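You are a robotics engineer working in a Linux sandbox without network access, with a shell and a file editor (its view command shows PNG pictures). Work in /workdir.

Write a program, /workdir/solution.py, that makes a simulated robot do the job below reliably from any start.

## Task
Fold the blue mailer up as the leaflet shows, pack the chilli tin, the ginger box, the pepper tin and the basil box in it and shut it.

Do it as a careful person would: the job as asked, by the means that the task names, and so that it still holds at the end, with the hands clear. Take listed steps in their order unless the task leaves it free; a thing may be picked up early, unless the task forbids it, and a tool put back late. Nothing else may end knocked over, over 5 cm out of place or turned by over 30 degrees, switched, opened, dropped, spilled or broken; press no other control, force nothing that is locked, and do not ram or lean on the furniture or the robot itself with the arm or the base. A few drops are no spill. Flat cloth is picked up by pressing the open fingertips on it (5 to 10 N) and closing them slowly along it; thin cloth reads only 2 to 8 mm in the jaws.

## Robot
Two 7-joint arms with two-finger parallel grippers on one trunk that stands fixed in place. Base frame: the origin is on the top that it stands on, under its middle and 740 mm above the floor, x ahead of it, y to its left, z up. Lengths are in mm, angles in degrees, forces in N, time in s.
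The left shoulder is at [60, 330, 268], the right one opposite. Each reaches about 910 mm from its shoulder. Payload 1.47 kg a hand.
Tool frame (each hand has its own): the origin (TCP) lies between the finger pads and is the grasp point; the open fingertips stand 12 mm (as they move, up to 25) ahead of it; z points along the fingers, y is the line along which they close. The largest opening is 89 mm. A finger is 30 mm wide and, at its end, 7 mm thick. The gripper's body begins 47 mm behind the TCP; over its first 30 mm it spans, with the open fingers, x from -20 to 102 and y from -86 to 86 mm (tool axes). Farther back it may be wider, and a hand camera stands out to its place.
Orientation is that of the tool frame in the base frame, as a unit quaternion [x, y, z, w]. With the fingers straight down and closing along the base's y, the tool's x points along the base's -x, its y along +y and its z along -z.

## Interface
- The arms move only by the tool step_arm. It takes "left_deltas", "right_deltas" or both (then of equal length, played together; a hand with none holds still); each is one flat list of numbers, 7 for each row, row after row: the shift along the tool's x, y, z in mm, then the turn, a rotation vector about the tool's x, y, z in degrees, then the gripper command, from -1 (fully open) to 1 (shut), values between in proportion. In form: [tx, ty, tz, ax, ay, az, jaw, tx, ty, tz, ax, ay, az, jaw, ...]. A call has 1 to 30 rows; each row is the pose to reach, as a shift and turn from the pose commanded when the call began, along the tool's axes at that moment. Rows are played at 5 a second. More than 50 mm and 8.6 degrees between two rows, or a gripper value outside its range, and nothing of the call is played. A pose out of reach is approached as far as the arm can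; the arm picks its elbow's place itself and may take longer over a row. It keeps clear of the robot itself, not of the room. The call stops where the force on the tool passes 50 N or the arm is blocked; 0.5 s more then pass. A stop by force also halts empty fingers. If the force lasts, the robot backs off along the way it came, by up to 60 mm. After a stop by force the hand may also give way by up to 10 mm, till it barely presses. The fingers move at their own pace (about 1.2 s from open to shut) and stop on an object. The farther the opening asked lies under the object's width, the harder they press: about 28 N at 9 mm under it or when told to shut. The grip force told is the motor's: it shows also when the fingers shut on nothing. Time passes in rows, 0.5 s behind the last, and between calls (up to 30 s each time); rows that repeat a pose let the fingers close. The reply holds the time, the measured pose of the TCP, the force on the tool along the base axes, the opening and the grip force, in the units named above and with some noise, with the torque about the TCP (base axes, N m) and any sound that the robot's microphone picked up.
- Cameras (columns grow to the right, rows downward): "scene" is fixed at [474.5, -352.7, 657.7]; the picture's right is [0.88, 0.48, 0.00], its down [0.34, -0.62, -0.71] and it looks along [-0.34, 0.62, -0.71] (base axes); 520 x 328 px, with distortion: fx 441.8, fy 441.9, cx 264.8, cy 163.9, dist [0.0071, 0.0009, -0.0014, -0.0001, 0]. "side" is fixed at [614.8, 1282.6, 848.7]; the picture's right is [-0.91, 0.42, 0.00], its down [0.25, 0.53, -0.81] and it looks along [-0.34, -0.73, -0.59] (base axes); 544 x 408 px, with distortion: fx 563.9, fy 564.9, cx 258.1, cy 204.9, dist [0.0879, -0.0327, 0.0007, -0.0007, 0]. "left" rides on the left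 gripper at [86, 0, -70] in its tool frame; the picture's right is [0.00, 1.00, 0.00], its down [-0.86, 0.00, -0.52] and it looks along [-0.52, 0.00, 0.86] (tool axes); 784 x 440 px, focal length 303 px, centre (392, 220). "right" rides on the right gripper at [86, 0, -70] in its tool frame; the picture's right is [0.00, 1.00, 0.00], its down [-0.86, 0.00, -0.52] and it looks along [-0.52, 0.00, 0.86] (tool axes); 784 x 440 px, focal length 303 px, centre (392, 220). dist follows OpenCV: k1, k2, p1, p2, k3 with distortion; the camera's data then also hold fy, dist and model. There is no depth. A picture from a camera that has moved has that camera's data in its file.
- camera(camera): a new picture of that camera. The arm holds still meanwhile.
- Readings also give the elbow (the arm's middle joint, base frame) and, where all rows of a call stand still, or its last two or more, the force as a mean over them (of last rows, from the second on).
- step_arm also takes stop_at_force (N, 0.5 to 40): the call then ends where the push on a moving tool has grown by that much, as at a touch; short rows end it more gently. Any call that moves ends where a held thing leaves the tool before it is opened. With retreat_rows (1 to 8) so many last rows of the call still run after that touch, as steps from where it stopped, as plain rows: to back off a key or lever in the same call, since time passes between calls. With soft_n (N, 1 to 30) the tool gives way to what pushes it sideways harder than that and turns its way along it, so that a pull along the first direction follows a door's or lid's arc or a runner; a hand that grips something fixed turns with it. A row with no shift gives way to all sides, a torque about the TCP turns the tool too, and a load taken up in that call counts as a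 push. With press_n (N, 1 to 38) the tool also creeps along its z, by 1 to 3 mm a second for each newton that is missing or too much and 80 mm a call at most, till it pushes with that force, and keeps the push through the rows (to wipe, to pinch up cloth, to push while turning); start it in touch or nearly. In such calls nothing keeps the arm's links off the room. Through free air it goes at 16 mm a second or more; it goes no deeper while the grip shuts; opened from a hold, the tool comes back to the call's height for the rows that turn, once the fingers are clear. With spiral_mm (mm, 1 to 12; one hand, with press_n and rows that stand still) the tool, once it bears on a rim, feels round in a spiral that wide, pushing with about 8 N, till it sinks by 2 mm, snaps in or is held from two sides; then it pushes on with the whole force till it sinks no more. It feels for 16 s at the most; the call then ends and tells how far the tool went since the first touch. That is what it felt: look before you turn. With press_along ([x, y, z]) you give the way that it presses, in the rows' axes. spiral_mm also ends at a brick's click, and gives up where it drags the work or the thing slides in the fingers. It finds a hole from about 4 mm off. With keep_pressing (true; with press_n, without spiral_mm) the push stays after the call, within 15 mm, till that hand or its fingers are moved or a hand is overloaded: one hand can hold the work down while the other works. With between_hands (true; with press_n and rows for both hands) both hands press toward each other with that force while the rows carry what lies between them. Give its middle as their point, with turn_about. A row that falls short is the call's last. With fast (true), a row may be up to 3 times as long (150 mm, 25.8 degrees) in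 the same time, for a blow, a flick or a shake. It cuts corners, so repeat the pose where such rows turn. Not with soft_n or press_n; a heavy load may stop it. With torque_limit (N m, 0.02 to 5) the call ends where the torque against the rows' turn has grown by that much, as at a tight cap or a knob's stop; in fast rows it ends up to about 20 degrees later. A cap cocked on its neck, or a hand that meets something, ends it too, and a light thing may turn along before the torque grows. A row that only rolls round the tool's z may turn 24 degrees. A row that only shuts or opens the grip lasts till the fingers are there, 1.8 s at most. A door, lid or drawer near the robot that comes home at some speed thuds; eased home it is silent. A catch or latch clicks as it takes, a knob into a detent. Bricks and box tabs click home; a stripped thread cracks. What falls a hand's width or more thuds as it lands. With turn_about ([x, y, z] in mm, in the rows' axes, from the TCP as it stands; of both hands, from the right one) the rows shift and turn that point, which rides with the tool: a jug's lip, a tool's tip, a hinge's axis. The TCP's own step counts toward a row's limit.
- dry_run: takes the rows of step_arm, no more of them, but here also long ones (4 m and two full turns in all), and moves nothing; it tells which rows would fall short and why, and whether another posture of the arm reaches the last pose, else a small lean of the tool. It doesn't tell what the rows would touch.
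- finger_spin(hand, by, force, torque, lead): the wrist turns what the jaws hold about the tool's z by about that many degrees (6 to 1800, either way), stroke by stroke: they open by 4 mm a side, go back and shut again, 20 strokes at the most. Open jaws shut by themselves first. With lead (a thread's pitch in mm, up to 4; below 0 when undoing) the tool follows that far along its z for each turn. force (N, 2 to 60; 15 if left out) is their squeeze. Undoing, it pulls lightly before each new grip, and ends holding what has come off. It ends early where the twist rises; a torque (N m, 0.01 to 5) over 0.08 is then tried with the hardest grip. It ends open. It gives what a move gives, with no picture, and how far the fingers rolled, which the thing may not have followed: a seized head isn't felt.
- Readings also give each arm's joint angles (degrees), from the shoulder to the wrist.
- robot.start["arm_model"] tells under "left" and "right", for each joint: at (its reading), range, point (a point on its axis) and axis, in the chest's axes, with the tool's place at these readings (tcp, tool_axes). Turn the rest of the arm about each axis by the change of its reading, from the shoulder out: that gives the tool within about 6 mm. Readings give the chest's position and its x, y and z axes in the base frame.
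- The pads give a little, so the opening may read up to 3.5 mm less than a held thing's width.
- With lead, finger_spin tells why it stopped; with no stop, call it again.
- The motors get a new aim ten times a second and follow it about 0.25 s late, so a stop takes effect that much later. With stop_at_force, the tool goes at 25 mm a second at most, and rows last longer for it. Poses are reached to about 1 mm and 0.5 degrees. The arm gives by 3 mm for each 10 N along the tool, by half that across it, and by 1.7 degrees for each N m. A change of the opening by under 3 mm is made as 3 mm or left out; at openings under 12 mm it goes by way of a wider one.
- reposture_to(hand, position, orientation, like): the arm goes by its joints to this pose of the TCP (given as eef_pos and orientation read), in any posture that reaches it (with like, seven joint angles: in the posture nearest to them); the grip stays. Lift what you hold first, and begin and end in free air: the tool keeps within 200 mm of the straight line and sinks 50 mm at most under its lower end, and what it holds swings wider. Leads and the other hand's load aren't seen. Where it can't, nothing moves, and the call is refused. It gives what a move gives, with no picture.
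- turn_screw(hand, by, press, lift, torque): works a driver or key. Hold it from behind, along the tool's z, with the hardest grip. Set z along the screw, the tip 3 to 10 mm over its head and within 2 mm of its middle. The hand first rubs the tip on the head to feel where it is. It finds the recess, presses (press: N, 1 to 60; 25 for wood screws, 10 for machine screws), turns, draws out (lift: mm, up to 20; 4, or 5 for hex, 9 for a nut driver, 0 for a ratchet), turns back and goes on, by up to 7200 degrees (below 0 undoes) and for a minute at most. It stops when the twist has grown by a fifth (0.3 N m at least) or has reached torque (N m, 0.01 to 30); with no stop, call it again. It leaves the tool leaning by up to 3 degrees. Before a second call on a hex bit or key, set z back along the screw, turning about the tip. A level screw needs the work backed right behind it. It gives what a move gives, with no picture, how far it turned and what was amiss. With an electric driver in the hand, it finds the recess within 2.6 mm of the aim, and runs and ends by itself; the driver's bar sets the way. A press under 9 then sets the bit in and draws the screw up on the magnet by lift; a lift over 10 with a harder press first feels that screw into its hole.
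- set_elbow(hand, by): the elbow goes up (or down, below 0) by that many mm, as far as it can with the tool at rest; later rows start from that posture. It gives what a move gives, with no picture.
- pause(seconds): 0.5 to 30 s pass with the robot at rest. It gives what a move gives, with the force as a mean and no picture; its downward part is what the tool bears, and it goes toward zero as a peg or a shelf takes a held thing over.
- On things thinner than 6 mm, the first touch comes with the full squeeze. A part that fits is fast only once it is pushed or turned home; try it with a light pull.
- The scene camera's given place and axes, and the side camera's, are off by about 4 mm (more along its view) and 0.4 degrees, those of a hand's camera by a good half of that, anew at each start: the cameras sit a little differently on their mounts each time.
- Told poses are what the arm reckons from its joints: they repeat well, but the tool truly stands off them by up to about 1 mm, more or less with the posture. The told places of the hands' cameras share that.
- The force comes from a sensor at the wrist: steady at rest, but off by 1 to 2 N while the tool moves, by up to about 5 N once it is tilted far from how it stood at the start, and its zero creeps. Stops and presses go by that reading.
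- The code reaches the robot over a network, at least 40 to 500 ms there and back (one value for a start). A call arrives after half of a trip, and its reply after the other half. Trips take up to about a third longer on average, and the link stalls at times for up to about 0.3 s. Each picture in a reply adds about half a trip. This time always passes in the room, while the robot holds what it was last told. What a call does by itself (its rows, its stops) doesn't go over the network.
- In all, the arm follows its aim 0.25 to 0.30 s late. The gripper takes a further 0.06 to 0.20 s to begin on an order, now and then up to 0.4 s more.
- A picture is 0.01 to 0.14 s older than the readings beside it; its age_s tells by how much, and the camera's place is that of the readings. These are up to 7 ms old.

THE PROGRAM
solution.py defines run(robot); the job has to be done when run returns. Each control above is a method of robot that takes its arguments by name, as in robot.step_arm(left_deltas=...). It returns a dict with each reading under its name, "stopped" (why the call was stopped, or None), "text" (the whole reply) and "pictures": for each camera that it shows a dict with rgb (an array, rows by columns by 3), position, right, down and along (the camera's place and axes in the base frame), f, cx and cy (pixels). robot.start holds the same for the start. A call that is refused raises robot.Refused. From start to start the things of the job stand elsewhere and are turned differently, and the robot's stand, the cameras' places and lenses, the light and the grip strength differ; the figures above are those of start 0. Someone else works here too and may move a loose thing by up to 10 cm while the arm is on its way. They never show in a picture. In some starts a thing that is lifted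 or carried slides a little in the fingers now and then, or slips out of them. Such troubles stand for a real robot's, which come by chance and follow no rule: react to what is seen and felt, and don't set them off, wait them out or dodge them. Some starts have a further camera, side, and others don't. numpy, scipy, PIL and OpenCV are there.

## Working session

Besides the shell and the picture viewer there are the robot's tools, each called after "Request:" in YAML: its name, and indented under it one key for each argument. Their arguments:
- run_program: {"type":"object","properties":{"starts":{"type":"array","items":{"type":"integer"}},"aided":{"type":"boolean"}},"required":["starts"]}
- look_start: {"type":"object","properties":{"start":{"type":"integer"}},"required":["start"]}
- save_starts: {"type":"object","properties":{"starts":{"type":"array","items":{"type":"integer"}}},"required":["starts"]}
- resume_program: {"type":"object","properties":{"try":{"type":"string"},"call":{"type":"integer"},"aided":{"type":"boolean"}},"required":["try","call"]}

Start 0 reads:
time_s: 0.0
left_eef_pos: [68.9, 729.9, 265.1]
left_orientation: [0.0, 1.0, -0.002, 0.0]
left_contact_force: [0.0, 0.0, 0.0]
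left_torque: [0.0, 0.0, 0.0]
left_opening: 88.8
left_grip_force: 0.0
left_joint angles: [-86.9, -14.5, -1.7, 125.9, -0.4, 68.8, 91.6]
left_elbow: [56.9, 308.0, 565.0]
right_eef_pos: [461.9, 26.6, 290.8]
right_orientation: [0.0, 1.0, 0.0, 0.0]
right_contact_force: [0.0, 0.0, 0.0]
right_torque: [0.0, 0.0, 0.0]
right_opening: 88.8
right_grip_force: 0.0
right_joint angles: [33.3, 11.7, 9.3, 92.3, -1.9, 76.1, -137.1]
right_elbow: [147.1, -262.0, 544.0]
chest position: [-0.1, -0.1, 268.0]
chest axes: [[1.0, -0.0002, 0.0], [0.0002, 1.0, 0.0], [0.0, 0.0, 1.0]]
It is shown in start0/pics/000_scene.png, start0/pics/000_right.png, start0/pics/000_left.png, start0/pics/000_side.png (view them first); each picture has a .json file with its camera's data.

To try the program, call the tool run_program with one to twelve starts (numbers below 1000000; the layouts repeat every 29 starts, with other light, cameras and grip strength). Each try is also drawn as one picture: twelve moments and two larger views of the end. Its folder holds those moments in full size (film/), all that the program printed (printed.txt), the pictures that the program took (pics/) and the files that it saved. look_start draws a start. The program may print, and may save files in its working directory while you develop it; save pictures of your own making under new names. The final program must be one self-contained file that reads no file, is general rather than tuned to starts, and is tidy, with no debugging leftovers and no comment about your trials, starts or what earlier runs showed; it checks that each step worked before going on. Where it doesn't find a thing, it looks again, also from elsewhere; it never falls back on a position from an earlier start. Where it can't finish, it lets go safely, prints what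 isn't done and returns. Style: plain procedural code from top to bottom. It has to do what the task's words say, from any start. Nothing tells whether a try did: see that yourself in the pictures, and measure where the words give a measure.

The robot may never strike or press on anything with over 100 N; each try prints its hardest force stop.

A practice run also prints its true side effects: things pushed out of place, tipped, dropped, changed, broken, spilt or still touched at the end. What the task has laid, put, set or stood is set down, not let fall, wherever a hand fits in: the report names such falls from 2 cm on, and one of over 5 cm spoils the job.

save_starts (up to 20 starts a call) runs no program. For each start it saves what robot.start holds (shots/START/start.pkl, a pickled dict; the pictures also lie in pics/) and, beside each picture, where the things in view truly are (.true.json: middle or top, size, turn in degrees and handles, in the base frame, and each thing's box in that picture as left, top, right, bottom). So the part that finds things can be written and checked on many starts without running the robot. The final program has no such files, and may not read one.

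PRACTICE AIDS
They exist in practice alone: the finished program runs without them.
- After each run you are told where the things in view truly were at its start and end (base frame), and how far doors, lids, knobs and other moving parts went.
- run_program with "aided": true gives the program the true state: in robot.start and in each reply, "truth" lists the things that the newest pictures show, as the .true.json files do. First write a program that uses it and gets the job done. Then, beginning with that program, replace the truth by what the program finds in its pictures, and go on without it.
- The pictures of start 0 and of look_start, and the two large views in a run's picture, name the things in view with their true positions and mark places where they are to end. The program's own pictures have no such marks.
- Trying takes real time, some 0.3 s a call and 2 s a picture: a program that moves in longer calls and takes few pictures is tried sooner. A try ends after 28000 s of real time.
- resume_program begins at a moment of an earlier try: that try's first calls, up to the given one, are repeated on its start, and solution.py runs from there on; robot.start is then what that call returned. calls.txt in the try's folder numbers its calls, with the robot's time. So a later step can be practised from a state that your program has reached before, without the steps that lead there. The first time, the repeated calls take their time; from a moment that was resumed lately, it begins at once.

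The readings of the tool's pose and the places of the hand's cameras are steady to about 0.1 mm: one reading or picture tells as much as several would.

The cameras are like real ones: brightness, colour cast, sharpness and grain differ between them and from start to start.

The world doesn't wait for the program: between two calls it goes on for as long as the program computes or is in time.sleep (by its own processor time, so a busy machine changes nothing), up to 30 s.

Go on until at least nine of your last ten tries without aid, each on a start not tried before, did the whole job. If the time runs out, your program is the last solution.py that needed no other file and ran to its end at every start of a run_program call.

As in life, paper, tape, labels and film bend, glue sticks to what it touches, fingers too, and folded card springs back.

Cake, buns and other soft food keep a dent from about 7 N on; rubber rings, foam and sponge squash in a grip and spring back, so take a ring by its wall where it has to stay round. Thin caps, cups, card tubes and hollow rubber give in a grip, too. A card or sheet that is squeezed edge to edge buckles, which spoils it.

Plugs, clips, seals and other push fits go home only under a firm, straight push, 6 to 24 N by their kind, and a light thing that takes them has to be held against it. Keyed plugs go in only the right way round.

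```bash
cd /workdir; ls -laR . | head -50; for f in start0/pics/*.json; do echo $f; cat $f; echo; done; nproc; free -g; python3 -V
```

```text
.:
total 16
drwxr-xr-x  4 agent agent 4096 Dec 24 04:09 .
drwxr-xr-x 22 root  root  4096 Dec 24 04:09 ..
drwxr-xr-x  2 agent agent 4096 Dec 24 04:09 pics
drwxr-xr-x  3 agent agent 4096 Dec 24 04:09 start0

./pics:
total 8
drwxr-xr-x 2 agent agent 4096 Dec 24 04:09 .
drwxr-xr-x 4 agent agent 4096 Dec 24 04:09 ..

./start0:
total 12
drwxr-xr-x 3 agent agent 4096 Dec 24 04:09 .
drwxr-xr-x 4 agent agent 4096 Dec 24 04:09 ..
drwxr-xr-x 2 agent agent 4096 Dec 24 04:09 pics

./start0/pics:
total 1548
drwxr-xr-x 2 agent agent   4096 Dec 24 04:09 .
drwxr-xr-x 3 agent agent   4096 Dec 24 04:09 ..
-rw-r--r-- 1 agent agent    189 Jan  1  1970 000_left.json
-rw-r--r-- 1 agent agent 512696 Jan  1  1970 000_left.png
-rw-r--r-- 1 agent agent    191 Jan  1  1970 000_right.json
-rw-r--r-- 1 agent agent 407551 Jan  1  1970 000_right.png
-rw-r--r-- 1 agent agent    273 Jan  1  1970 000_scene.json
-rw-r--r-- 1 agent agent 270554 Jan  1  1970 000_scene.png
-rw-r--r-- 1 agent agent    273 Jan  1  1970 000_side.json
-rw-r--r-- 1 agent agent 357585 Jan  1  1970 000_side.png
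start0/pics/000_left.json
{"position": [-16.8, 730.4, 335.3], "right": [0.0009, 1.0, -0.0033], "down": [0.856, 0.0009, 0.517], "along": [0.517, -0.0033, -0.856], "f": 302.7, "cx": 392.0, "cy": 220.0, "age_s": 0.045}
start0/pics/000_right.json
{"position": [376.5, 27.4, 361.4], "right": [0.0007, 1.0, 0.0007], "down": [0.8564, -0.0009, 0.5164], "along": [0.5164, 0.0003, -0.8564], "f": 302.7, "cx": 392.0, "cy": 220.0, "age_s": 0.049}
start0/pics/000_scene.json
{"position": [474.5, -352.7, 657.7], "right": [0.8752, 0.4837, 0.0], "down": [0.343, -0.6206, -0.7051], "along": [-0.3411, 0.6171, -0.7091], "f": 441.8, "cx": 264.8, "cy": 163.9, "fy": 441.9, "dist": [0.0071, 0.0009, -0.0014, -0.0001, 0], "model": "radial", "age_s": 0.103}
start0/pics/000_side.json
{"position": [614.8, 1282.6, 848.7], "right": [-0.9057, 0.424, 0.0], "down": [0.2497, 0.5334, -0.8082], "along": [-0.3426, -0.732, -0.5889], "f": 563.9, "cx": 258.1, "cy": 204.9, "fy": 564.9, "dist": [0.0879, -0.0327, 0.0007, -0.0007, 0], "model": "radial", "age_s": 0.094}
2
               total        used        free      shared  buff/cache   available
Mem:               3           0           3           0           0           3
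Swap:              0           0           0
Python 3.13.15
```

View /workdir/start0/pics/000_scene.png

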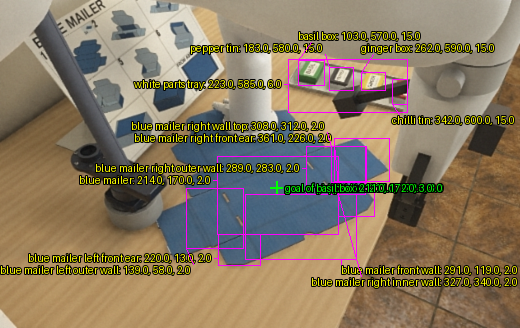

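View /workdir/start0/pics/000_right.png

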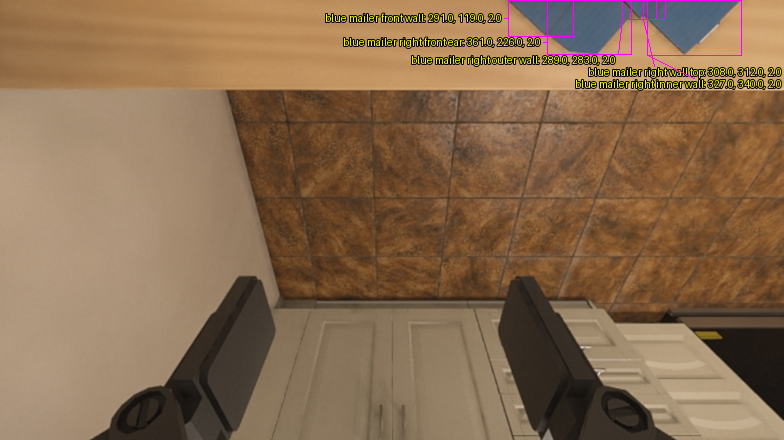

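View /workdir/start0/pics/000_left.png

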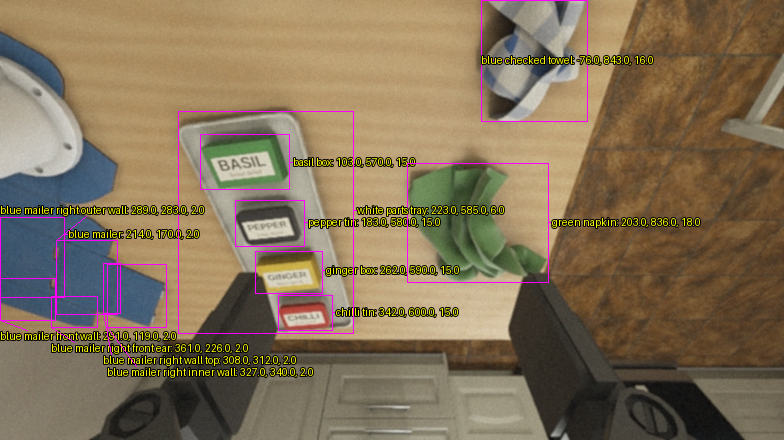

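View /workdir/start0/pics/000_side.png

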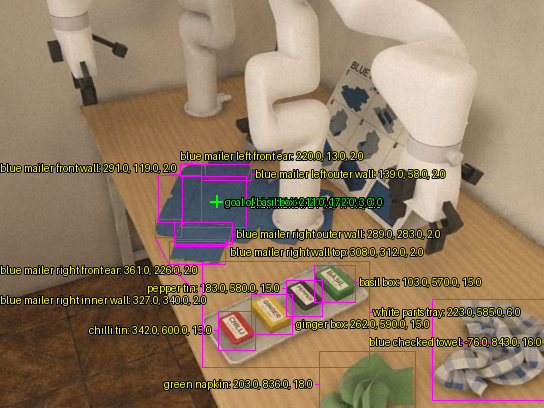

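Request:
save_starts:
  starts: [0,1,2,3,4,5,6,7,8,9,10,11,12,13,14,15,16,17,18,19]

```text
shots/0: start.pkl, pics/000_scene.true.json, pics/000_right.true.json, pics/000_left.true.json, pics/000_side.true.json
shots/1: start.pkl, pics/000_scene.true.json, pics/000_right.true.json, pics/000_left.true.json, pics/000_side.true.json
shots/2: start.pkl, pics/000_scene.true.json, pics/000_right.true.json, pics/000_left.true.json, pics/000_side.true.json
shots/3: start.pkl, pics/000_scene.true.json, pics/000_right.true.json, pics/000_left.true.json, pics/000_side.true.json
shots/4: start.pkl, pics/000_scene.true.json, pics/000_right.true.json, pics/000_left.true.json, pics/000_side.true.json
shots/5: start.pkl, pics/000_scene.true.json, pics/000_right.true.json, pics/000_left.true.json, pics/000_side.true.json
shots/6: start.pkl, pics/000_scene.true.json, pics/000_right.true.json, pics/000_left.true.json, pics/000_side.true.json
shots/7: start.pkl, pics/000_scene.true.json, pics/000_right.true.json, pics/000_left.true.json, pics/000_side.true.json
shots/8: start.pkl, pics/000_scene.true.json, pics/000_right.true.json, pics/000_left.true.json, pics/000_side.true.json
shots/9: start.pkl, pics/000_scene.true.json, pics/000_right.true.json, pics/000_left.true.json, pics/000_side.true.json
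shots/10: start.pkl, pics/000_scene.true.json, pics/000_right.true.json, pics/000_left.true.json, pics/000_side.true.json
shots/11: start.pkl, pics/000_scene.true.json, pics/000_right.true.json, pics/000_left.true.json, pics/000_side.true.json
shots/12: start.pkl, pics/000_scene.true.json, pics/000_right.true.json, pics/000_left.true.json, pics/000_side.true.json
shots/13: start.pkl, pics/000_scene.true.json, pics/000_right.true.json, pics/000_left.true.json, pics/000_side.true.json
shots/14: start.pkl, pics/000_scene.true.json, pics/000_right.true.json, pics/000_left.true.json, pics/000_side.true.json
shots/15: start.pkl, pics/000_scene.true.json, pics/000_right.true.json, pics/000_left.true.json, pics/000_side.true.json
shots/16: start.pkl, pics/000_scene.true.json, pics/000_right.true.json, pics/000_left.true.json, pics/000_side.true.json
shots/17: start.pkl, pics/000_scene.true.json, pics/000_right.true.json, pics/000_left.true.json, pics/000_side.true.json
shots/18: start.pkl, pics/000_scene.true.json, pics/000_right.true.json, pics/000_left.true.json, pics/000_side.true.json
shots/19: start.pkl, pics/000_scene.true.json, pics/000_right.true.json, pics/000_left.true.json, pics/000_side.true.json
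```

Request:
save_starts:
  starts: [20,21,22,23,24,25,26,27,28]

```text
shots/20: start.pkl, pics/000_scene.true.json, pics/000_right.true.json, pics/000_left.true.json, pics/000_side.true.json
shots/21: start.pkl, pics/000_scene.true.json, pics/000_right.true.json, pics/000_left.true.json, pics/000_side.true.json
shots/22: start.pkl, pics/000_scene.true.json, pics/000_right.true.json, pics/000_left.true.json, pics/000_side.true.json
shots/23: start.pkl, pics/000_scene.true.json, pics/000_right.true.json, pics/000_left.true.json, pics/000_side.true.json
shots/24: start.pkl, pics/000_scene.true.json, pics/000_right.true.json, pics/000_left.true.json, pics/000_side.true.json
shots/25: start.pkl, pics/000_scene.true.json, pics/000_right.true.json, pics/000_left.true.json, pics/000_side.true.json
shots/26: start.pkl, pics/000_scene.true.json, pics/000_right.true.json, pics/000_left.true.json, pics/000_side.true.json
shots/27: start.pkl, pics/000_scene.true.json, pics/000_right.true.json, pics/000_left.true.json, pics/000_side.true.json
shots/28: start.pkl, pics/000_scene.true.json, pics/000_right.true.json, pics/000_left.true.json, pics/000_side.true.json
```

```bash
cd /workdir; ls shots/0 shots/0/pics; for c in scene left side; do echo $c; cat shots/0/pics/000_$c.true.json; echo; done; python3 -c "
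import pickle
d=pickle.load(open('shots/0/start.pkl','rb'))
for k,v in d.items():
    if k=='pictures':
        for c,p in v.items(): print(c,{a:(b if a!='rgb' else b.shape) for a,b in p.items()})
    else: print(k,repr(v))
"; pip list 2>/dev/null
```

```text
shots/0:
pics
start.pkl

shots/0/pics:
000_left.json
000_left.png
000_left.true.json
000_right.json
000_right.png
000_right.true.json
000_scene.json
000_scene.png
000_scene.true.json
000_side.json
000_side.png
000_side.true.json
scene
{"time_s": 0.0, "things": [{"name": "blue mailer", "centre": [214.0, 170.0, 2.0], "size": [206.0, 123.0, 3.0], "yaw": 56.0, "tilt": 0, "foot_top_z": [0.0, 3.0], "box": [217, 156, 338, 234]}, {"name": "chilli tin", "centre": [342.0, 600.0, 15.0], "size": [70.0, 48.0, 22.0], "yaw": 97.0, "tilt": 0, "foot_top_z": [4.0, 26.0], "box": [392, 79, 407, 104]}, {"name": "blue mailer inside", "top": [211.0, 172.0, 3.0], "size": [162.0, 96.0], "yaw": 56.0}, {"name": "ginger box", "centre": [262.0, 590.0, 15.0], "size": [75.0, 48.0, 22.0], "yaw": 97.0, "tilt": 0, "foot_top_z": [4.0, 26.0], "box": [361, 72, 385, 90]}, {"name": "pepper tin", "centre": [183.0, 580.0, 15.0], "size": [70.0, 48.0, 22.0], "yaw": 97.0, "tilt": 0, "foot_top_z": [4.0, 26.0], "box": [329, 67, 353, 90]}, {"name": "basil box", "centre": [103.0, 570.0, 15.0], "size": [75.0, 48.0, 22.0], "yaw": 97.0, "tilt": 0, "foot_top_z": [4.0, 26.0], "box": [298, 60, 324, 85]}, {"name": "green napkin", "centre": [203.0, 836.0, 18.0], "corners": [[277.0, 812.0, 6.0], [243.0, 941.0, 10.0], [107.0, 831.0, 51.0], [126.0, 754.0, 13.0]], "top_z": 60.0, "own_corners": [[233.0, 820.0, 1.0], [243.0, 941.0, 10.0], [107.0, 831.0, 51.0], [133.0, 759.0, 1.0]], "lies_open": 0.3}, {"name": "blue checked towel", "centre": [-76.0, 843.0, 16.0], "corners": [[58.0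, 832.0, 1.0], [13.0, 906.0, 5.0], [-223.0, 846.0, 15.0], [-114.0, 706.0, 1.0]], "top_z": 59.0, "own_corners": [[58.0, 832.0, 1.0], [13.0, 906.0, 5.0], [-216.0, 831.0, 3.0], [-114.0, 706.0, 1.0]], "lies_open": 0.3}, {"name": "white parts tray", "centre": [223.0, 585.0, 6.0], "size": [130.0, 330.0, 12.0], "yaw": 97.0, "tilt": 0, "foot_top_z": [0.0, 12.0], "box": [288, 59, 407, 112]}, {"name": "blue mailer front wall", "centre": [291.0, 119.0, 2.0], "moves": "turns", "axis": [-0.55, -0.83, 0.0], "pivot": [265.0, 136.0, 2.0], "now": 0.0, "shut_open": [90.0, 0.0], "box": [245, 194, 356, 259]}, {"name": "blue mailer right front ear", "centre": [361.0, 226.0, 2.0], "handles": [[370.0, 246.0, 2.0]], "moves": "turns", "axis": [0.83, -0.55, 0.0], "pivot": [347.0, 202.0, 2.0], "now": -0.0, "shut_open": [90.0, 0.0], "box": [338, 186, 374, 216]}, {"name": "blue mailer left front ear", "centre": [220.0, 13.0, 2.0], "handles": [[205.0, -3.0, 2.0]], "moves": "turns", "axis": [-0.83, 0.55, 0.0], "pivot": [237.0, 35.0, 2.0], "now": -0.0, "shut_open": [90.0, 0.0], "box": [218, 234, 260, 265]}, {"name": "blue mailer right outer wall", "centre": [289.0, 283.0, 2.0], "moves": "turns", "axis": [0.83, -0.55, 0.0], "pivot": [271.0, 256.0, 2.0], "now": 0.0, "shut_open": [90.0, 0.0], "box": [306, 146, 365, 194]}, {"name": "blue mailer right wall top", "centre": [308.0, 312.0, 2.0], "moves": "turns", "axis": [0.83, -0.55, 0.0], "pivot": [306.0, 309.0, 2.0], "now": 0.0, "shut_open": [90.0, 0.0], "box": [331, 146, 366, 182]}, {"name": "blue mailer left outer wall", "centre": [139.0, 58.0, 2.0], "moves": "turns", "axis": [-0.83, 0.55, 0.0], "pivot": [157.0, 84.0, 2.0], "now": 0.0, "shut_open": [90.0, 0.0], "box": [186, 188, 243, 248]}, {"name": "blue mailer right inner wall", "centre": [327.0, 340.0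, 2.0], "handles": [[340.0, 360.0, 2.0]], "moves": "turns", "axis": [0.83, -0.55, 0.0], "pivot": [310.0, 315.0, 2.0], "now": 0.0, "shut_open": [90.0, 0.0], "box": [334, 138, 389, 181]}]}
left
{"time_s": 0.0, "things": [{"name": "blue mailer", "centre": [214.0, 170.0, 2.0], "size": [206.0, 123.0, 3.0], "yaw": 56.0, "tilt": 0, "foot_top_z": [0.0, 3.0], "box": [0, 217, 64, 297]}, {"name": "chilli tin", "centre": [342.0, 600.0, 15.0], "size": [70.0, 48.0, 22.0], "yaw": 97.0, "tilt": 0, "foot_top_z": [4.0, 26.0], "box": [278, 295, 332, 330]}, {"name": "blue mailer inside", "top": [211.0, 172.0, 3.0], "size": [162.0, 96.0], "yaw": 56.0}, {"name": "ginger box", "centre": [262.0, 590.0, 15.0], "size": [75.0, 48.0, 22.0], "yaw": 97.0, "tilt": 0, "foot_top_z": [4.0, 26.0], "box": [255, 251, 322, 293]}, {"name": "pepper tin", "centre": [183.0, 580.0, 15.0], "size": [70.0, 48.0, 22.0], "yaw": 97.0, "tilt": 0, "foot_top_z": [4.0, 26.0], "box": [235, 200, 304, 246]}, {"name": "basil box", "centre": [103.0, 570.0, 15.0], "size": [75.0, 48.0, 22.0], "yaw": 97.0, "tilt": 0, "foot_top_z": [4.0, 26.0], "box": [200, 134, 289, 189]}, {"name": "green napkin", "centre": [203.0, 836.0, 18.0], "corners": [[277.0, 812.0, 6.0], [243.0, 941.0, 10.0], [107.0, 831.0, 51.0], [126.0, 754.0, 13.0]], "top_z": 60.0, "own_corners": [[233.0, 820.0, 1.0], [243.0, 941.0, 10.0], [107.0, 831.0, 51.0], [133.0, 759.0, 1.0]], "lies_open": 0.3, "box": [407, 163, 548, 282]}, {"name": "blue checked towel", "centre": [-76.0, 843.0, 16.0], "corners": [[58.0, 832.0, 1.0], [13.0, 906.0, 5.0], [-223.0, 846.0, 15.0], [-114.0, 706.0, 1.0]], "top_z": 59.0, "own_corners": [[58.0, 832.0, 1.0], [13.0, 906.0, 5.0], [-216.0, 831.0, 3.0], [-114.0, 706.0, 1.0]], "lies_open": 0.3, "box": [481, 0, 587, 121]}, {"name": "white parts tray",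 "centre": [223.0, 585.0, 6.0], "size": [130.0, 330.0, 12.0], "yaw": 97.0, "tilt": 0, "foot_top_z": [0.0, 12.0], "box": [178, 111, 353, 333]}, {"name": "blue mailer front wall", "centre": [291.0, 119.0, 2.0], "moves": "turns", "axis": [-0.55, -0.83, 0.0], "pivot": [265.0, 136.0, 2.0], "now": 0.0, "shut_open": [90.0, 0.0], "box": [0, 278, 55, 320]}, {"name": "blue mailer right front ear", "centre": [361.0, 226.0, 2.0], "handles": [[370.0, 246.0, 2.0]], "moves": "turns", "axis": [0.83, -0.55, 0.0], "pivot": [347.0, 202.0, 2.0], "now": -0.0, "shut_open": [90.0, 0.0], "box": [51, 296, 97, 327]}, {"name": "blue mailer left front ear", "centre": [220.0, 13.0, 2.0], "handles": [[205.0, -3.0, 2.0]], "moves": "turns", "axis": [-0.83, 0.55, 0.0], "pivot": [237.0, 35.0, 2.0], "now": -0.0, "shut_open": [90.0, 0.0]}, {"name": "blue mailer right outer wall", "centre": [289.0, 283.0, 2.0], "moves": "turns", "axis": [0.83, -0.55, 0.0], "pivot": [271.0, 256.0, 2.0], "now": 0.0, "shut_open": [90.0, 0.0], "box": [56, 240, 117, 314]}, {"name": "blue mailer right wall top", "centre": [308.0, 312.0, 2.0], "moves": "turns", "axis": [0.83, -0.55, 0.0], "pivot": [306.0, 309.0, 2.0], "now": 0.0, "shut_open": [90.0, 0.0], "box": [103, 263, 120, 313]}, {"name": "blue mailer left outer wall", "centre": [139.0, 58.0, 2.0], "moves": "turns", "axis": [-0.83, 0.55, 0.0], "pivot": [157.0, 84.0, 2.0], "now": 0.0, "shut_open": [90.0, 0.0]}, {"name": "blue mailer right inner wall", "centre": [327.0, 340.0, 2.0], "handles": [[340.0, 360.0, 2.0]], "moves": "turns", "axis": [0.83, -0.55, 0.0], "pivot": [310.0, 315.0, 2.0], "now": 0.0, "shut_open": [90.0, 0.0], "box": [107, 264, 166, 327]}]}
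side
{"time_s": 0.0, "things": [{"name": "blue mailer", "centre": [214.0, 170.0, 2.0], "size": [206.0, 123.0, 3.0], "yaw": 56.0, "tilt": 0, "foot_top_z": [0.0, 3.0], "box": [182, 176, 246, 227]}, {"name": "chilli tin", "centre": [342.0, 600.0, 15.0], "size": [70.0, 48.0, 22.0], "yaw": 97.0, "tilt": 0, "foot_top_z": [4.0, 26.0], "box": [218, 311, 255, 350]}, {"name": "blue mailer inside", "top": [211.0, 172.0, 3.0], "size": [162.0, 96.0], "yaw": 56.0}, {"name": "ginger box", "centre": [262.0, 590.0, 15.0], "size": [75.0, 48.0, 22.0], "yaw": 97.0, "tilt": 0, "foot_top_z": [4.0, 26.0], "box": [251, 294, 292, 334]}, {"name": "pepper tin", "centre": [183.0, 580.0, 15.0], "size": [70.0, 48.0, 22.0], "yaw": 97.0, "tilt": 0, "foot_top_z": [4.0, 26.0], "box": [286, 280, 322, 316]}, {"name": "basil box", "centre": [103.0, 570.0, 15.0], "size": [75.0, 48.0, 22.0], "yaw": 97.0, "tilt": 0, "foot_top_z": [4.0, 26.0], "box": [314, 265, 355, 302]}, {"name": "green napkin", "centre": [203.0, 836.0, 18.0], "corners": [[277.0, 812.0, 6.0], [243.0, 941.0, 10.0], [107.0, 831.0, 51.0], [126.0, 754.0, 13.0]], "top_z": 60.0, "own_corners": [[233.0, 820.0, 1.0], [243.0, 941.0, 10.0], [107.0, 831.0, 51.0], [133.0, 759.0, 1.0]], "lies_open": 0.3, "box": [319, 351, 415, 423]}, {"name": "blue checked towel", "centre": [-76.0, 843.0, 16.0], "corners": [[58.0, 832.0, 1.0], [13.0, 906.0, 5.0], [-223.0, 846.0, 15.0], [-114.0, 706.0, 1.0]], "top_z": 59.0, "own_corners": [[58.0, 832.0, 1.0], [13.0, 906.0, 5.0], [-216.0, 831.0, 3.0], [-114.0, 706.0, 1.0]], "lies_open": 0.3, "box": [432, 299, 549, 400]}, {"name": "white parts tray", "centre": [223.0, 585.0, 6.0], "size": [130.0, 330.0, 12.0], "yaw": 97.0, "tilt": 0, "foot_top_z": [0.0, 12.0], "box": [202, 261, 369, 367]}, {"name": "blue mailer front wall",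 "centre": [291.0, 119.0, 2.0], "moves": "turns", "axis": [-0.55, -0.83, 0.0], "pivot": [265.0, 136.0, 2.0], "now": 0.0, "shut_open": [90.0, 0.0], "box": [158, 175, 201, 222]}, {"name": "blue mailer right front ear", "centre": [361.0, 226.0, 2.0], "handles": [[370.0, 246.0, 2.0]], "moves": "turns", "axis": [0.83, -0.55, 0.0], "pivot": [347.0, 202.0, 2.0], "now": -0.0, "shut_open": [90.0, 0.0], "box": [155, 219, 181, 237]}, {"name": "blue mailer left front ear", "centre": [220.0, 13.0, 2.0], "handles": [[205.0, -3.0, 2.0]], "moves": "turns", "axis": [-0.83, 0.55, 0.0], "pivot": [237.0, 35.0, 2.0], "now": -0.0, "shut_open": [90.0, 0.0], "box": [180, 164, 205, 176]}, {"name": "blue mailer right outer wall", "centre": [289.0, 283.0, 2.0], "moves": "turns", "axis": [0.83, -0.55, 0.0], "pivot": [271.0, 256.0, 2.0], "now": 0.0, "shut_open": [90.0, 0.0], "box": [174, 222, 232, 244]}, {"name": "blue mailer right wall top", "centre": [308.0, 312.0, 2.0], "moves": "turns", "axis": [0.83, -0.55, 0.0], "pivot": [306.0, 309.0, 2.0], "now": 0.0, "shut_open": [90.0, 0.0], "box": [175, 239, 226, 246]}, {"name": "blue mailer left outer wall", "centre": [139.0, 58.0, 2.0], "moves": "turns", "axis": [-0.83, 0.55, 0.0], "pivot": [157.0, 84.0, 2.0], "now": 0.0, "shut_open": [90.0, 0.0], "box": [201, 164, 251, 180]}, {"name": "blue mailer right inner wall", "centre": [327.0, 340.0, 2.0], "handles": [[340.0, 360.0, 2.0]], "moves": "turns", "axis": [0.83, -0.55, 0.0], "pivot": [310.0, 315.0, 2.0], "now": 0.0, "shut_open": [90.0, 0.0], "box": [169, 241, 225, 264]}]}
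stopped None
text 'time_s: 0.0\nleft_eef_pos: [68.9, 729.9, 265.1]\nleft_orientation: [0.0, 1.0, -0.002, 0.0]\nleft_contact_force: [0.0, 0.0, 0.0]\nleft_torque: [0.0, 0.0, 0.0]\nleft_opening: 88.8\nleft_grip_force: 0.0\nleft_joint angles: [-86.9, -14.5, -1.7, 125.9, -0.4, 68.8, 91.6]\nleft_elbow: [56.9, 308.0, 565.0]\nright_eef_pos: [461.9, 26.6, 290.8]\nright_orientation: [0.0, 1.0, 0.0, 0.0]\nright_contact_force: [0.0, 0.0, 0.0]\nright_torque: [0.0, 0.0, 0.0]\nright_opening: 88.8\nright_grip_force: 0.0\nright_joint angles: [33.3, 11.7, 9.3, 92.3, -1.9, 76.1, -137.1]\nright_elbow: [147.1, -262.0, 544.0]\nchest position: [-0.1, -0.1, 268.0]\nchest axes: [[1.0, -0.0002, 0.0], [0.0002, 1.0, 0.0], [0.0, 0.0, 1.0]]'
time_s 0.0
left_eef_pos [68.9, 729.9, 265.1]
left_orientation [0.0, 1.0, -0.002, 0.0]
left_contact_force [0.0, 0.0, 0.0]
left_torque [0.0, 0.0, 0.0]
left_opening 88.8
left_grip_force 0.0
left_joint angles [-86.9, -14.5, -1.7, 125.9, -0.4, 68.8, 91.6]
left_elbow [56.9, 308.0, 565.0]
right_eef_pos [461.9, 26.6, 290.8]
right_orientation [0.0, 1.0, 0.0, 0.0]
right_contact_force [0.0, 0.0, 0.0]
right_torque [0.0, 0.0, 0.0]
right_opening 88.8
right_grip_force 0.0
right_joint angles [33.3, 11.7, 9.3, 92.3, -1.9, 76.1, -137.1]
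right_elbow [147.1, -262.0, 544.0]
chest position [-0.1, -0.1, 268.0]
chest axes [[1.0, -0.0002, 0.0], [0.0002, 1.0, 0.0], [0.0, 0.0, 1.0]]
scene {'position': array([ 474.5, -352.7,  657.7]), 'right': array([0.8752, 0.4837, 0.    ]), 'down': array([ 0.343 , -0.6206, -0.7051]), 'along': array([-0.3411,  0.6171, -0.7091]), 'f': 441.8, 'cx': 264.8, 'cy': 163.9, 'fy': 441.9, 'dist': array([ 0.0071,  0.0009, -0.0014, -0.0001,  0.    ]), 'model': 'radial', 'age_s': 0.103, 'rgb': (328, 520, 3)}
right {'position': array([376.5,  27.4, 361.4]), 'right': array([7.e-04, 1.e+00, 7.e-04]), 'down': array([ 0.8564, -0.0009,  0.5164]), 'along': array([ 5.164e-01,  3.000e-04, -8.564e-01]), 'f': 302.7, 'cx': 392.0, 'cy': 220.0, 'age_s': 0.049, 'rgb': (440, 784, 3)}
left {'position': array([-16.8, 730.4, 335.3]), 'right': array([ 9.0e-04,  1.0e+00, -3.3e-03]), 'down': array([0.856 , 0.0009, 0.517 ]), 'along': array([ 0.517 , -0.0033, -0.856 ]), 'f': 302.7, 'cx': 392.0, 'cy': 220.0, 'age_s': 0.045, 'rgb': (440, 784, 3)}
side {'position': array([ 614.8, 1282.6,  848.7]), 'right': array([-0.9057,  0.424 ,  0.    ]), 'down': array([ 0.2497,  0.5334, -0.8082]), 'along': array([-0.3426, -0.732 , -0.5889]), 'f': 563.9, 'cx': 258.1, 'cy': 204.9, 'fy': 564.9, 'dist': array([ 0.0879, -0.0327,  0.0007, -0.0007,  0.    ]), 'model': 'radial', 'age_s': 0.094, 'rgb': (408, 544, 3)}
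arm_model {'left': {'at': [-86.88, -14.48, -1.73, 125.87, -0.41, 68.78, 91.56], 'range': [[-175.0, 175.0], [-116.0, 118.0], [-175.0, 175.0], [-3.0, 181.0], [-175.0, 175.0], [-95.0, 178.0], [-175.0, 175.0]], 'point': [[60.0, 330.0, 0.0], [60.0, 330.0, 0.0], [56.0, 256.9, 283.7], [57.2, 307.7, 296.9], [66.3, 654.7, 244.1], [66.3, 654.7, 244.1], [68.5, 730.4, 146.9]], 'axis': [[0.0, 0.0, -1.0], [-0.9985, 0.0545, 0.0], [0.0136, 0.2496, -0.9682], [-0.9997, 0.0252, -0.0076], [-0.0262, -0.9307, 0.3648], [-0.9996, 0.0278, -0.0008], [-0.0008, 0.0029, 1.0]], 'slides': [False, False, False, False, False, False, False], 'tcp': [68.6, 730.0, -2.9], 'tool_axes': [[-1.0, 0.0005, -0.0008], [0.0005, 1.0, -0.0029], [0.0008, -0.0029, -1.0]]}, 'right': {'at': [33.32, 11.71, 9.34, 92.3, -1.91, 76.12, -137.08], 'range': [[-175.0, 175.0], [-116.0, 118.0], [-175.0, 175.0], [-3.0, 181.0], [-175.0, 175.0], [-95.0, 178.0], [-175.0, 175.0]], 'point': [[60.0, -330.0, 0.0], [60.0, -330.0, 0.0], [109.7, -297.3, 286.9], [147.4, -262.3, 276.4], [406.2, -25.1, 269.6], [406.2, -25.1, 269.6], [461.9, 26.7, 172.7]], 'axis': [[0.0, 0.0, 1.0], [-0.5494, 0.8356, 0.0], [0.1696, 0.1115, 0.9792], [-0.6748, 0.7372, 0.0329], [0.7108, 0.6614, -0.2395], [-0.6811, 0.7322, 0.0005], [0.0, 0.0007, -1.0]], 'slides': [False, False, False, False, False, False, False], 'tcp': [461.9, 26.8, 22.9], 'tool_axes': [[-1.0, -0.0001, 0.0], [-0.0001, 1.0, 0.0007], [0.0, 0.0007, -1.0]]}}
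```

```bash
cd /workdir; cat > tr.py <<'E'
import json,glob,pickle,numpy as np
def truth(s):
    T={}
    for f in sorted(glob.glob(f'shots/{s}/pics/*.true.json')):
        for t in json.load(open(f))['things']:
            T.setdefault(t['name'],t)
    return T
def start(s): return pickle.load(open(f'shots/{s}/start.pkl','rb'))
if __name__=='__main__':
  for s in range(29):
    T=truth(s); d=start(s)
    print(s, 'L',d['left_eef_pos'],'R',d['right_eef_pos'],'sh',d['arm_model']['left']['point'][0],d['arm_model']['right']['point'][0],d['chest position'],d['chest axes'][0],list(d['pictures']))
    for n,t in T.items():
        if 'moves' in t: continue
        print('    ',n,t.get('centre',t.get('top')),t.get('size'),t.get('yaw'))
E
python3 tr.py | cut -c1-200 | head -120
python3 -c "
from PIL import Image
for k in range(2):
  W=Image.new('RGB',(520*4,328*4))
  for i in range(16):
    s=k*16+i
    if s<29: W.paste(Image.open(f'shots/{s}/pics/000_scene.png').resize((520,328)),(520*(i%4),328*(i//4)))
  W.save(f'/tmp/m{k}.png')
"
```

```text
0 L [68.9, 729.9, 265.1] R [461.9, 26.6, 290.8] sh [60.0, 330.0, 0.0] [60.0, -330.0, 0.0] [-0.1, -0.1, 268.0] [1.0, -0.0002, 0.0] ['scene', 'right', 'left', 'side']
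     blue mailer [214.0, 170.0, 2.0] [206.0, 123.0, 3.0] 56.0
     chilli tin [342.0, 600.0, 15.0] [70.0, 48.0, 22.0] 97.0
     blue mailer inside [211.0, 172.0, 3.0] [162.0, 96.0] 56.0
     ginger box [262.0, 590.0, 15.0] [75.0, 48.0, 22.0] 97.0
     pepper tin [183.0, 580.0, 15.0] [70.0, 48.0, 22.0] 97.0
     basil box [103.0, 570.0, 15.0] [75.0, 48.0, 22.0] 97.0
     green napkin [203.0, 836.0, 18.0] None None
     blue checked towel [-76.0, 843.0, 16.0] None None
     white parts tray [223.0, 585.0, 6.0] [130.0, 330.0, 12.0] 97.0
1 L [68.5, 730.6, 332.7] R [461.5, 37.5, 245.2] sh [60.0, 330.0, 0.0] [60.0, -330.0, 0.0] [0.1, 0.0, 267.9] [1.0, -0.0002, 0.0] ['scene', 'right', 'left', 'side']
     blue mailer [277.0, 184.0, 2.0] [206.0, 123.0, 3.0] 96.0
     chilli tin [239.0, 548.0, 15.0] [70.0, 48.0, 22.0] 109.0
     blue mailer inside [273.0, 184.0, 3.0] [162.0, 96.0] 96.0
     ginger box [164.0, 522.0, 15.0] [75.0, 48.0, 22.0] 109.0
     pepper tin [88.0, 496.0, 15.0] [70.0, 48.0, 22.0] 109.0
     basil box [12.0, 471.0, 15.0] [75.0, 48.0, 22.0] 109.0
     green napkin [203.0, 836.0, 18.0] None None
     blue checked towel [-76.0, 843.0, 16.0] None None
2 L [67.8, 730.4, 253.8] R [461.0, 38.6, 257.1] sh [60.0, 330.0, 0.0] [60.0, -330.0, 0.0] [0.1, 0.0, 267.9] [1.0, -0.0002, 0.0] ['scene', 'right', 'left', 'side']
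     blue mailer [296.0, 37.0, 2.0] [206.0, 123.0, 3.0] 117.0
     chilli tin [126.0, 580.0, 15.0] [70.0, 48.0, 22.0] -92.0
     blue mailer inside [292.0, 35.0, 3.0] [162.0, 96.0] 117.0
     ginger box [206.0, 577.0, 15.0] [75.0, 48.0, 22.0] -92.0
     pepper tin [286.0, 575.0, 15.0] [70.0, 48.0, 22.0] -92.0
     basil box [366.0, 572.0, 15.0] [75.0, 48.0, 22.0] -92.0
     blue checked towel [-26.0, 793.0, 16.0] None None
     green napkin [253.0, 786.0, 18.0] None None
     white parts tray [246.0, 576.0, 6.0] [130.0, 330.0, 12.0] -92.0
3 L [68.8, 730.2, 244.4] R [389.6, 38.7, 277.2] sh [60.0, 330.0, 0.0] [60.0, -330.0, 0.0] [0.2, -0.1, 268.1] [1.0, -0.0002, 0.0] ['scene', 'right', 'left', 'side']
     blue mailer [258.0, 160.0, 2.0] [206.0, 123.0, 3.0] 91.0
     chilli tin [232.0, 535.0, 15.0] [70.0, 48.0, 22.0] 63.0
     blue mailer inside [254.0, 160.0, 3.0] [162.0, 96.0] 91.0
     ginger box [161.0, 572.0, 15.0] [75.0, 48.0, 22.0] 63.0
     pepper tin [89.0, 608.0, 15.0] [70.0, 48.0, 22.0] 63.0
     basil box [18.0, 644.0, 15.0] [75.0, 48.0, 22.0] 63.0
     green napkin [203.0, 836.0, 18.0] None None
     white parts tray [125.0, 590.0, 6.0] [130.0, 330.0, 12.0] 63.0
     blue checked towel [-76.0, 843.0, 16.0] None None
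4 L [67.8, 730.3, 312.4] R [458.3, 64.7, 267.1] sh [60.0, 330.0, 0.0] [60.0, -330.0, 0.0] [0.1, -0.0, 268.0] [1.0, -0.0002, 0.0] ['scene', 'right', 'left', 'side']
     blue mailer [200.0, 175.0, 2.0] [206.0, 123.0, 3.0] 76.0
     chilli tin [85.0, 550.0, 15.0] [70.0, 48.0, 22.0] -73.0
     blue mailer inside [196.0, 176.0, 3.0] [162.0, 96.0] 76.0
     ginger box [162.0, 573.0, 15.0] [75.0, 48.0, 22.0] -73.0
     pepper tin [239.0, 596.0, 15.0] [70.0, 48.0, 22.0] -73.0
     basil box [315.0, 619.0, 15.0] [75.0, 48.0, 22.0] -73.0
     green napkin [203.0, 836.0, 18.0] None None
     blue checked towel [-76.0, 843.0, 16.0] None None
     white parts tray [200.0, 585.0, 6.0] [130.0, 330.0, 12.0] -73.0
5 L [67.7, 730.9, 325.3] R [390.2, 31.2, 334.7] sh [60.0, 330.0, 0.0] [60.0, -330.0, 0.0] [0.1, -0.2, 268.1] [1.0, -0.0002, 0.0] ['scene', 'right', 'left', 'side']
     blue mailer [229.0, 147.0, 2.0] [206.0, 123.0, 3.0] 108.0
     chilli tin [225.0, 520.0, 15.0] [70.0, 48.0, 22.0] 89.0
     blue mailer inside [225.0, 146.0, 3.0] [162.0, 96.0] 108.0
     ginger box [145.0, 522.0, 15.0] [75.0, 48.0, 22.0] 89.0
     pepper tin [65.0, 524.0, 15.0] [70.0, 48.0, 22.0] 89.0
     basil box [-15.0, 526.0, 15.0] [75.0, 48.0, 22.0] 89.0
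     green napkin [153.0, 786.0, 18.0] None None
     blue checked towel [-126.0, 793.0, 16.0] None None
     white parts tray [105.0, 523.0, 6.0] [130.0, 330.0, 12.0] 89.0
6 L [68.4, 730.9, 294.6] R [386.1, 66.1, 335.1] sh [60.0, 330.0, 0.0] [60.0, -330.0, 0.0] [-0.0, 0.1, 267.9] [1.0, -0.0002, 0.0] ['scene', 'right', 'left', 'side']
     blue mailer [177.0, 145.0, 2.0] [206.0, 123.0, 3.0] 53.0
     chilli tin [53.0, 531.0, 15.0] [70.0, 48.0, 22.0] -97.0
     blue mailer inside [174.0, 147.0, 3.0] [162.0, 96.0] 53.0
     ginger box [133.0, 521.0, 15.0] [75.0, 48.0, 22.0] -97.0
     pepper tin [212.0, 511.0, 15.0] [70.0, 48.0, 22.0] -97.0
     basil box [292.0, 501.0, 15.0] [75.0, 48.0, 22.0] -97.0
     green napkin [153.0, 786.0, 18.0] None None
     blue checked towel [-126.0, 793.0, 16.0] None None
     white parts tray [172.0, 516.0, 6.0] [130.0, 330.0, 12.0] -97.0
7 L [68.6, 730.6, 236.1] R [387.1, 60.9, 301.1] sh [60.0, 330.0, 0.0] [60.0, -330.0, 0.0] [-0.0, 0.1, 268.0] [1.0, -0.0002, 0.0] ['scene', 'right', 'left', 'side']
     blue mailer [311.0, 229.0, 2.0] [206.0, 123.0, 3.0] 95.0
     chilli tin [60.0, 570.0, 15.0] [70.0, 48.0, 22.0] -91.0
     blue mailer inside [307.0, 229.0, 3.0] [162.0, 96.0] 95.0
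     ginger box [140.0, 569.0, 15.0] [75.0, 48.0, 22.0] -91.0
     pepper tin [220.0, 568.0, 15.0] [70.0, 48.0, 22.0] -91.0
     basil box [300.0, 568.0, 15.0] [75.0, 48.0, 22.0] -91.0
     blue checked towel [-26.0, 893.0, 16.0] None None
     white parts tray [180.0, 569.0, 6.0] [130.0, 330.0, 12.0] -91.0
     green napkin [253.0, 886.0, 18.0] None None
8 L [68.4, 730.7, 342.5] R [459.5, 54.2, 267.0] sh [60.0, 330.0, 0.0] [60.0, -330.0, 0.0] [-0.2, -0.0, 268.0] [1.0, 0.0, 0.0] ['scene', 'right', 'left', 'side']
     blue mailer [214.0, 189.0, 2.0] [206.0, 123.0, 3.0] 81.0
     chilli tin [326.0, 564.0, 15.0] [70.0, 48.0, 22.0] 79.0
     blue mailer inside [210.0, 190.0, 3.0] [162.0, 96.0] 81.0
     ginger box [248.0, 580.0, 15.0] [75.0, 48.0, 22.0] 79.0
     pepper tin [169.0, 595.0, 15.0] [70.0, 48.0, 22.0] 79.0
     basil box [91.0, 611.0, 15.0] [75.0, 48.0, 22.0] 79.0
     green napkin [203.0, 836.0, 18.0] None None
     blue checked towel [-77.0, 843.0, 16.0] None None
     white parts tray [208.0, 588.0, 6.0] [130.0, 330.0, 12.0] 79.0
9 L [68.4, 730.3, 242.1] R [390.0, 36.6, 316.2] sh [60.0, 330.0, 0.0] [60.0, -330.0, 0.0] [0.0, 0.1, 268.1] [1.0, -0.0002, 0.0] ['scene', 'right', 'left', 'side']
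     blue mailer [193.0, 136.0, 2.0] [206.0, 123.0, 3.0] 118.0
     chilli tin [242.0, 630.0, 15.0] [70.0, 48.0, 22.0] 95.0
     blue mailer inside [189.0, 134.0, 3.0] [162.0, 96.0] 118.0
     ginger box [162.0, 623.0, 15.0] [75.0, 48.0, 22.0] 95.0
     pepper tin [82.0, 617.0, 15.0] [70.0, 48.0, 22.0] 95.0
     basil box [3.0, 610.0, 15.0] [75.0, 48.0, 22.0] 95.0
     white parts tray [122.0, 620.0, 6.0] [130.0, 330.0, 12.0] 95.0
     green napkin [203.0, 836.0, 18.0] None None
     blue checked towel [-76.0, 843.0, 16.0] None None
10 L [68.4, 730.6, 342.3] R [461.4, 31.6, 322.6] sh [60.0, 330.0, 0.0] [60.0, -330.0, 0.0] [0.2, 0.1, 268.0] [1.0, -0.0002, 0.0] ['scene', 'right', 'left', 'side']
     blue mailer [260.0, 200.0, 2.0] [206.0, 123.0, 3.0] 110.0
     chilli tin [296.0, 573.0, 15.0] [70.0, 48.0, 22.0] 102.0
     blue mailer inside [256.0, 199.0, 3.0] [162.0, 96.0] 110.0
     ginger box [218.0, 557.0, 15.0] [75.0, 48.0, 22.0] 102.0
     pepper tin [140.0, 540.0, 15.0] [70.0, 48.0, 22.0] 102.0
     basil box [62.0, 523.0, 15.0] [75.0, 48.0, 22.0] 102.0
     green napkin [153.0, 886.0, 18.0] None None
     white parts tray [179.0, 548.0, 6.0] [130.0, 330.0, 12.0] 102.0
     blue checked towel [-126.0, 893.0, 16.0] None None
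11 L [385.6, -70.5, 340.0] R [325.6, -452.1, 247.8] sh [60.0, 330.0, 0.0] [60.0, -330.0, 0.0] [-0.1, -0.0, 268.2] [1.0, 0.0, 0.0] ['scene', 'right', 'left', 'side']
     blue mailer [111.0, -209.0, 2.0] [206.0, 123.0, 3.0] -46.0
     chilli tin [291.0, -513.0, 15.0] [70.0, 48.0, 22.0] -57.0
     blue mailer inside [114.0, -206.0, 3.0] [162.0, 96.0] -46.0
     ginger box [358.0, -469.0, 15.0] [75.0, 48.0, 22.0] -57.0
     pepper tin [425.0, -425.0, 15.0] [70.0, 48.0, 22.0] -57.0
     basil box [492.0, -382.0, 15.0] [75.0, 48.0, 22.0] -57.0
     white parts tray [391.0, -447.0, 6.0] [130.0, 330.0, 12.0] -57.0
     mailer leaflet [442.0, 63.0, 133.0] [420.0, 193.0, 265.0] -52.0
12 L [67.8, 730.2, 324.8] R [462.2, 25.0, 249.2] sh [60.0, 330.0, 0.0] [60.0, -330.0, 0.0] [0.1, 0.1, 268.1] [1.0, 0.0, 0.0] ['scene', 'right', 'left', 'side']
     blue mailer [278.0, 186.0, 2.0] [206.0, 123.0, 3.0] 77.0
```

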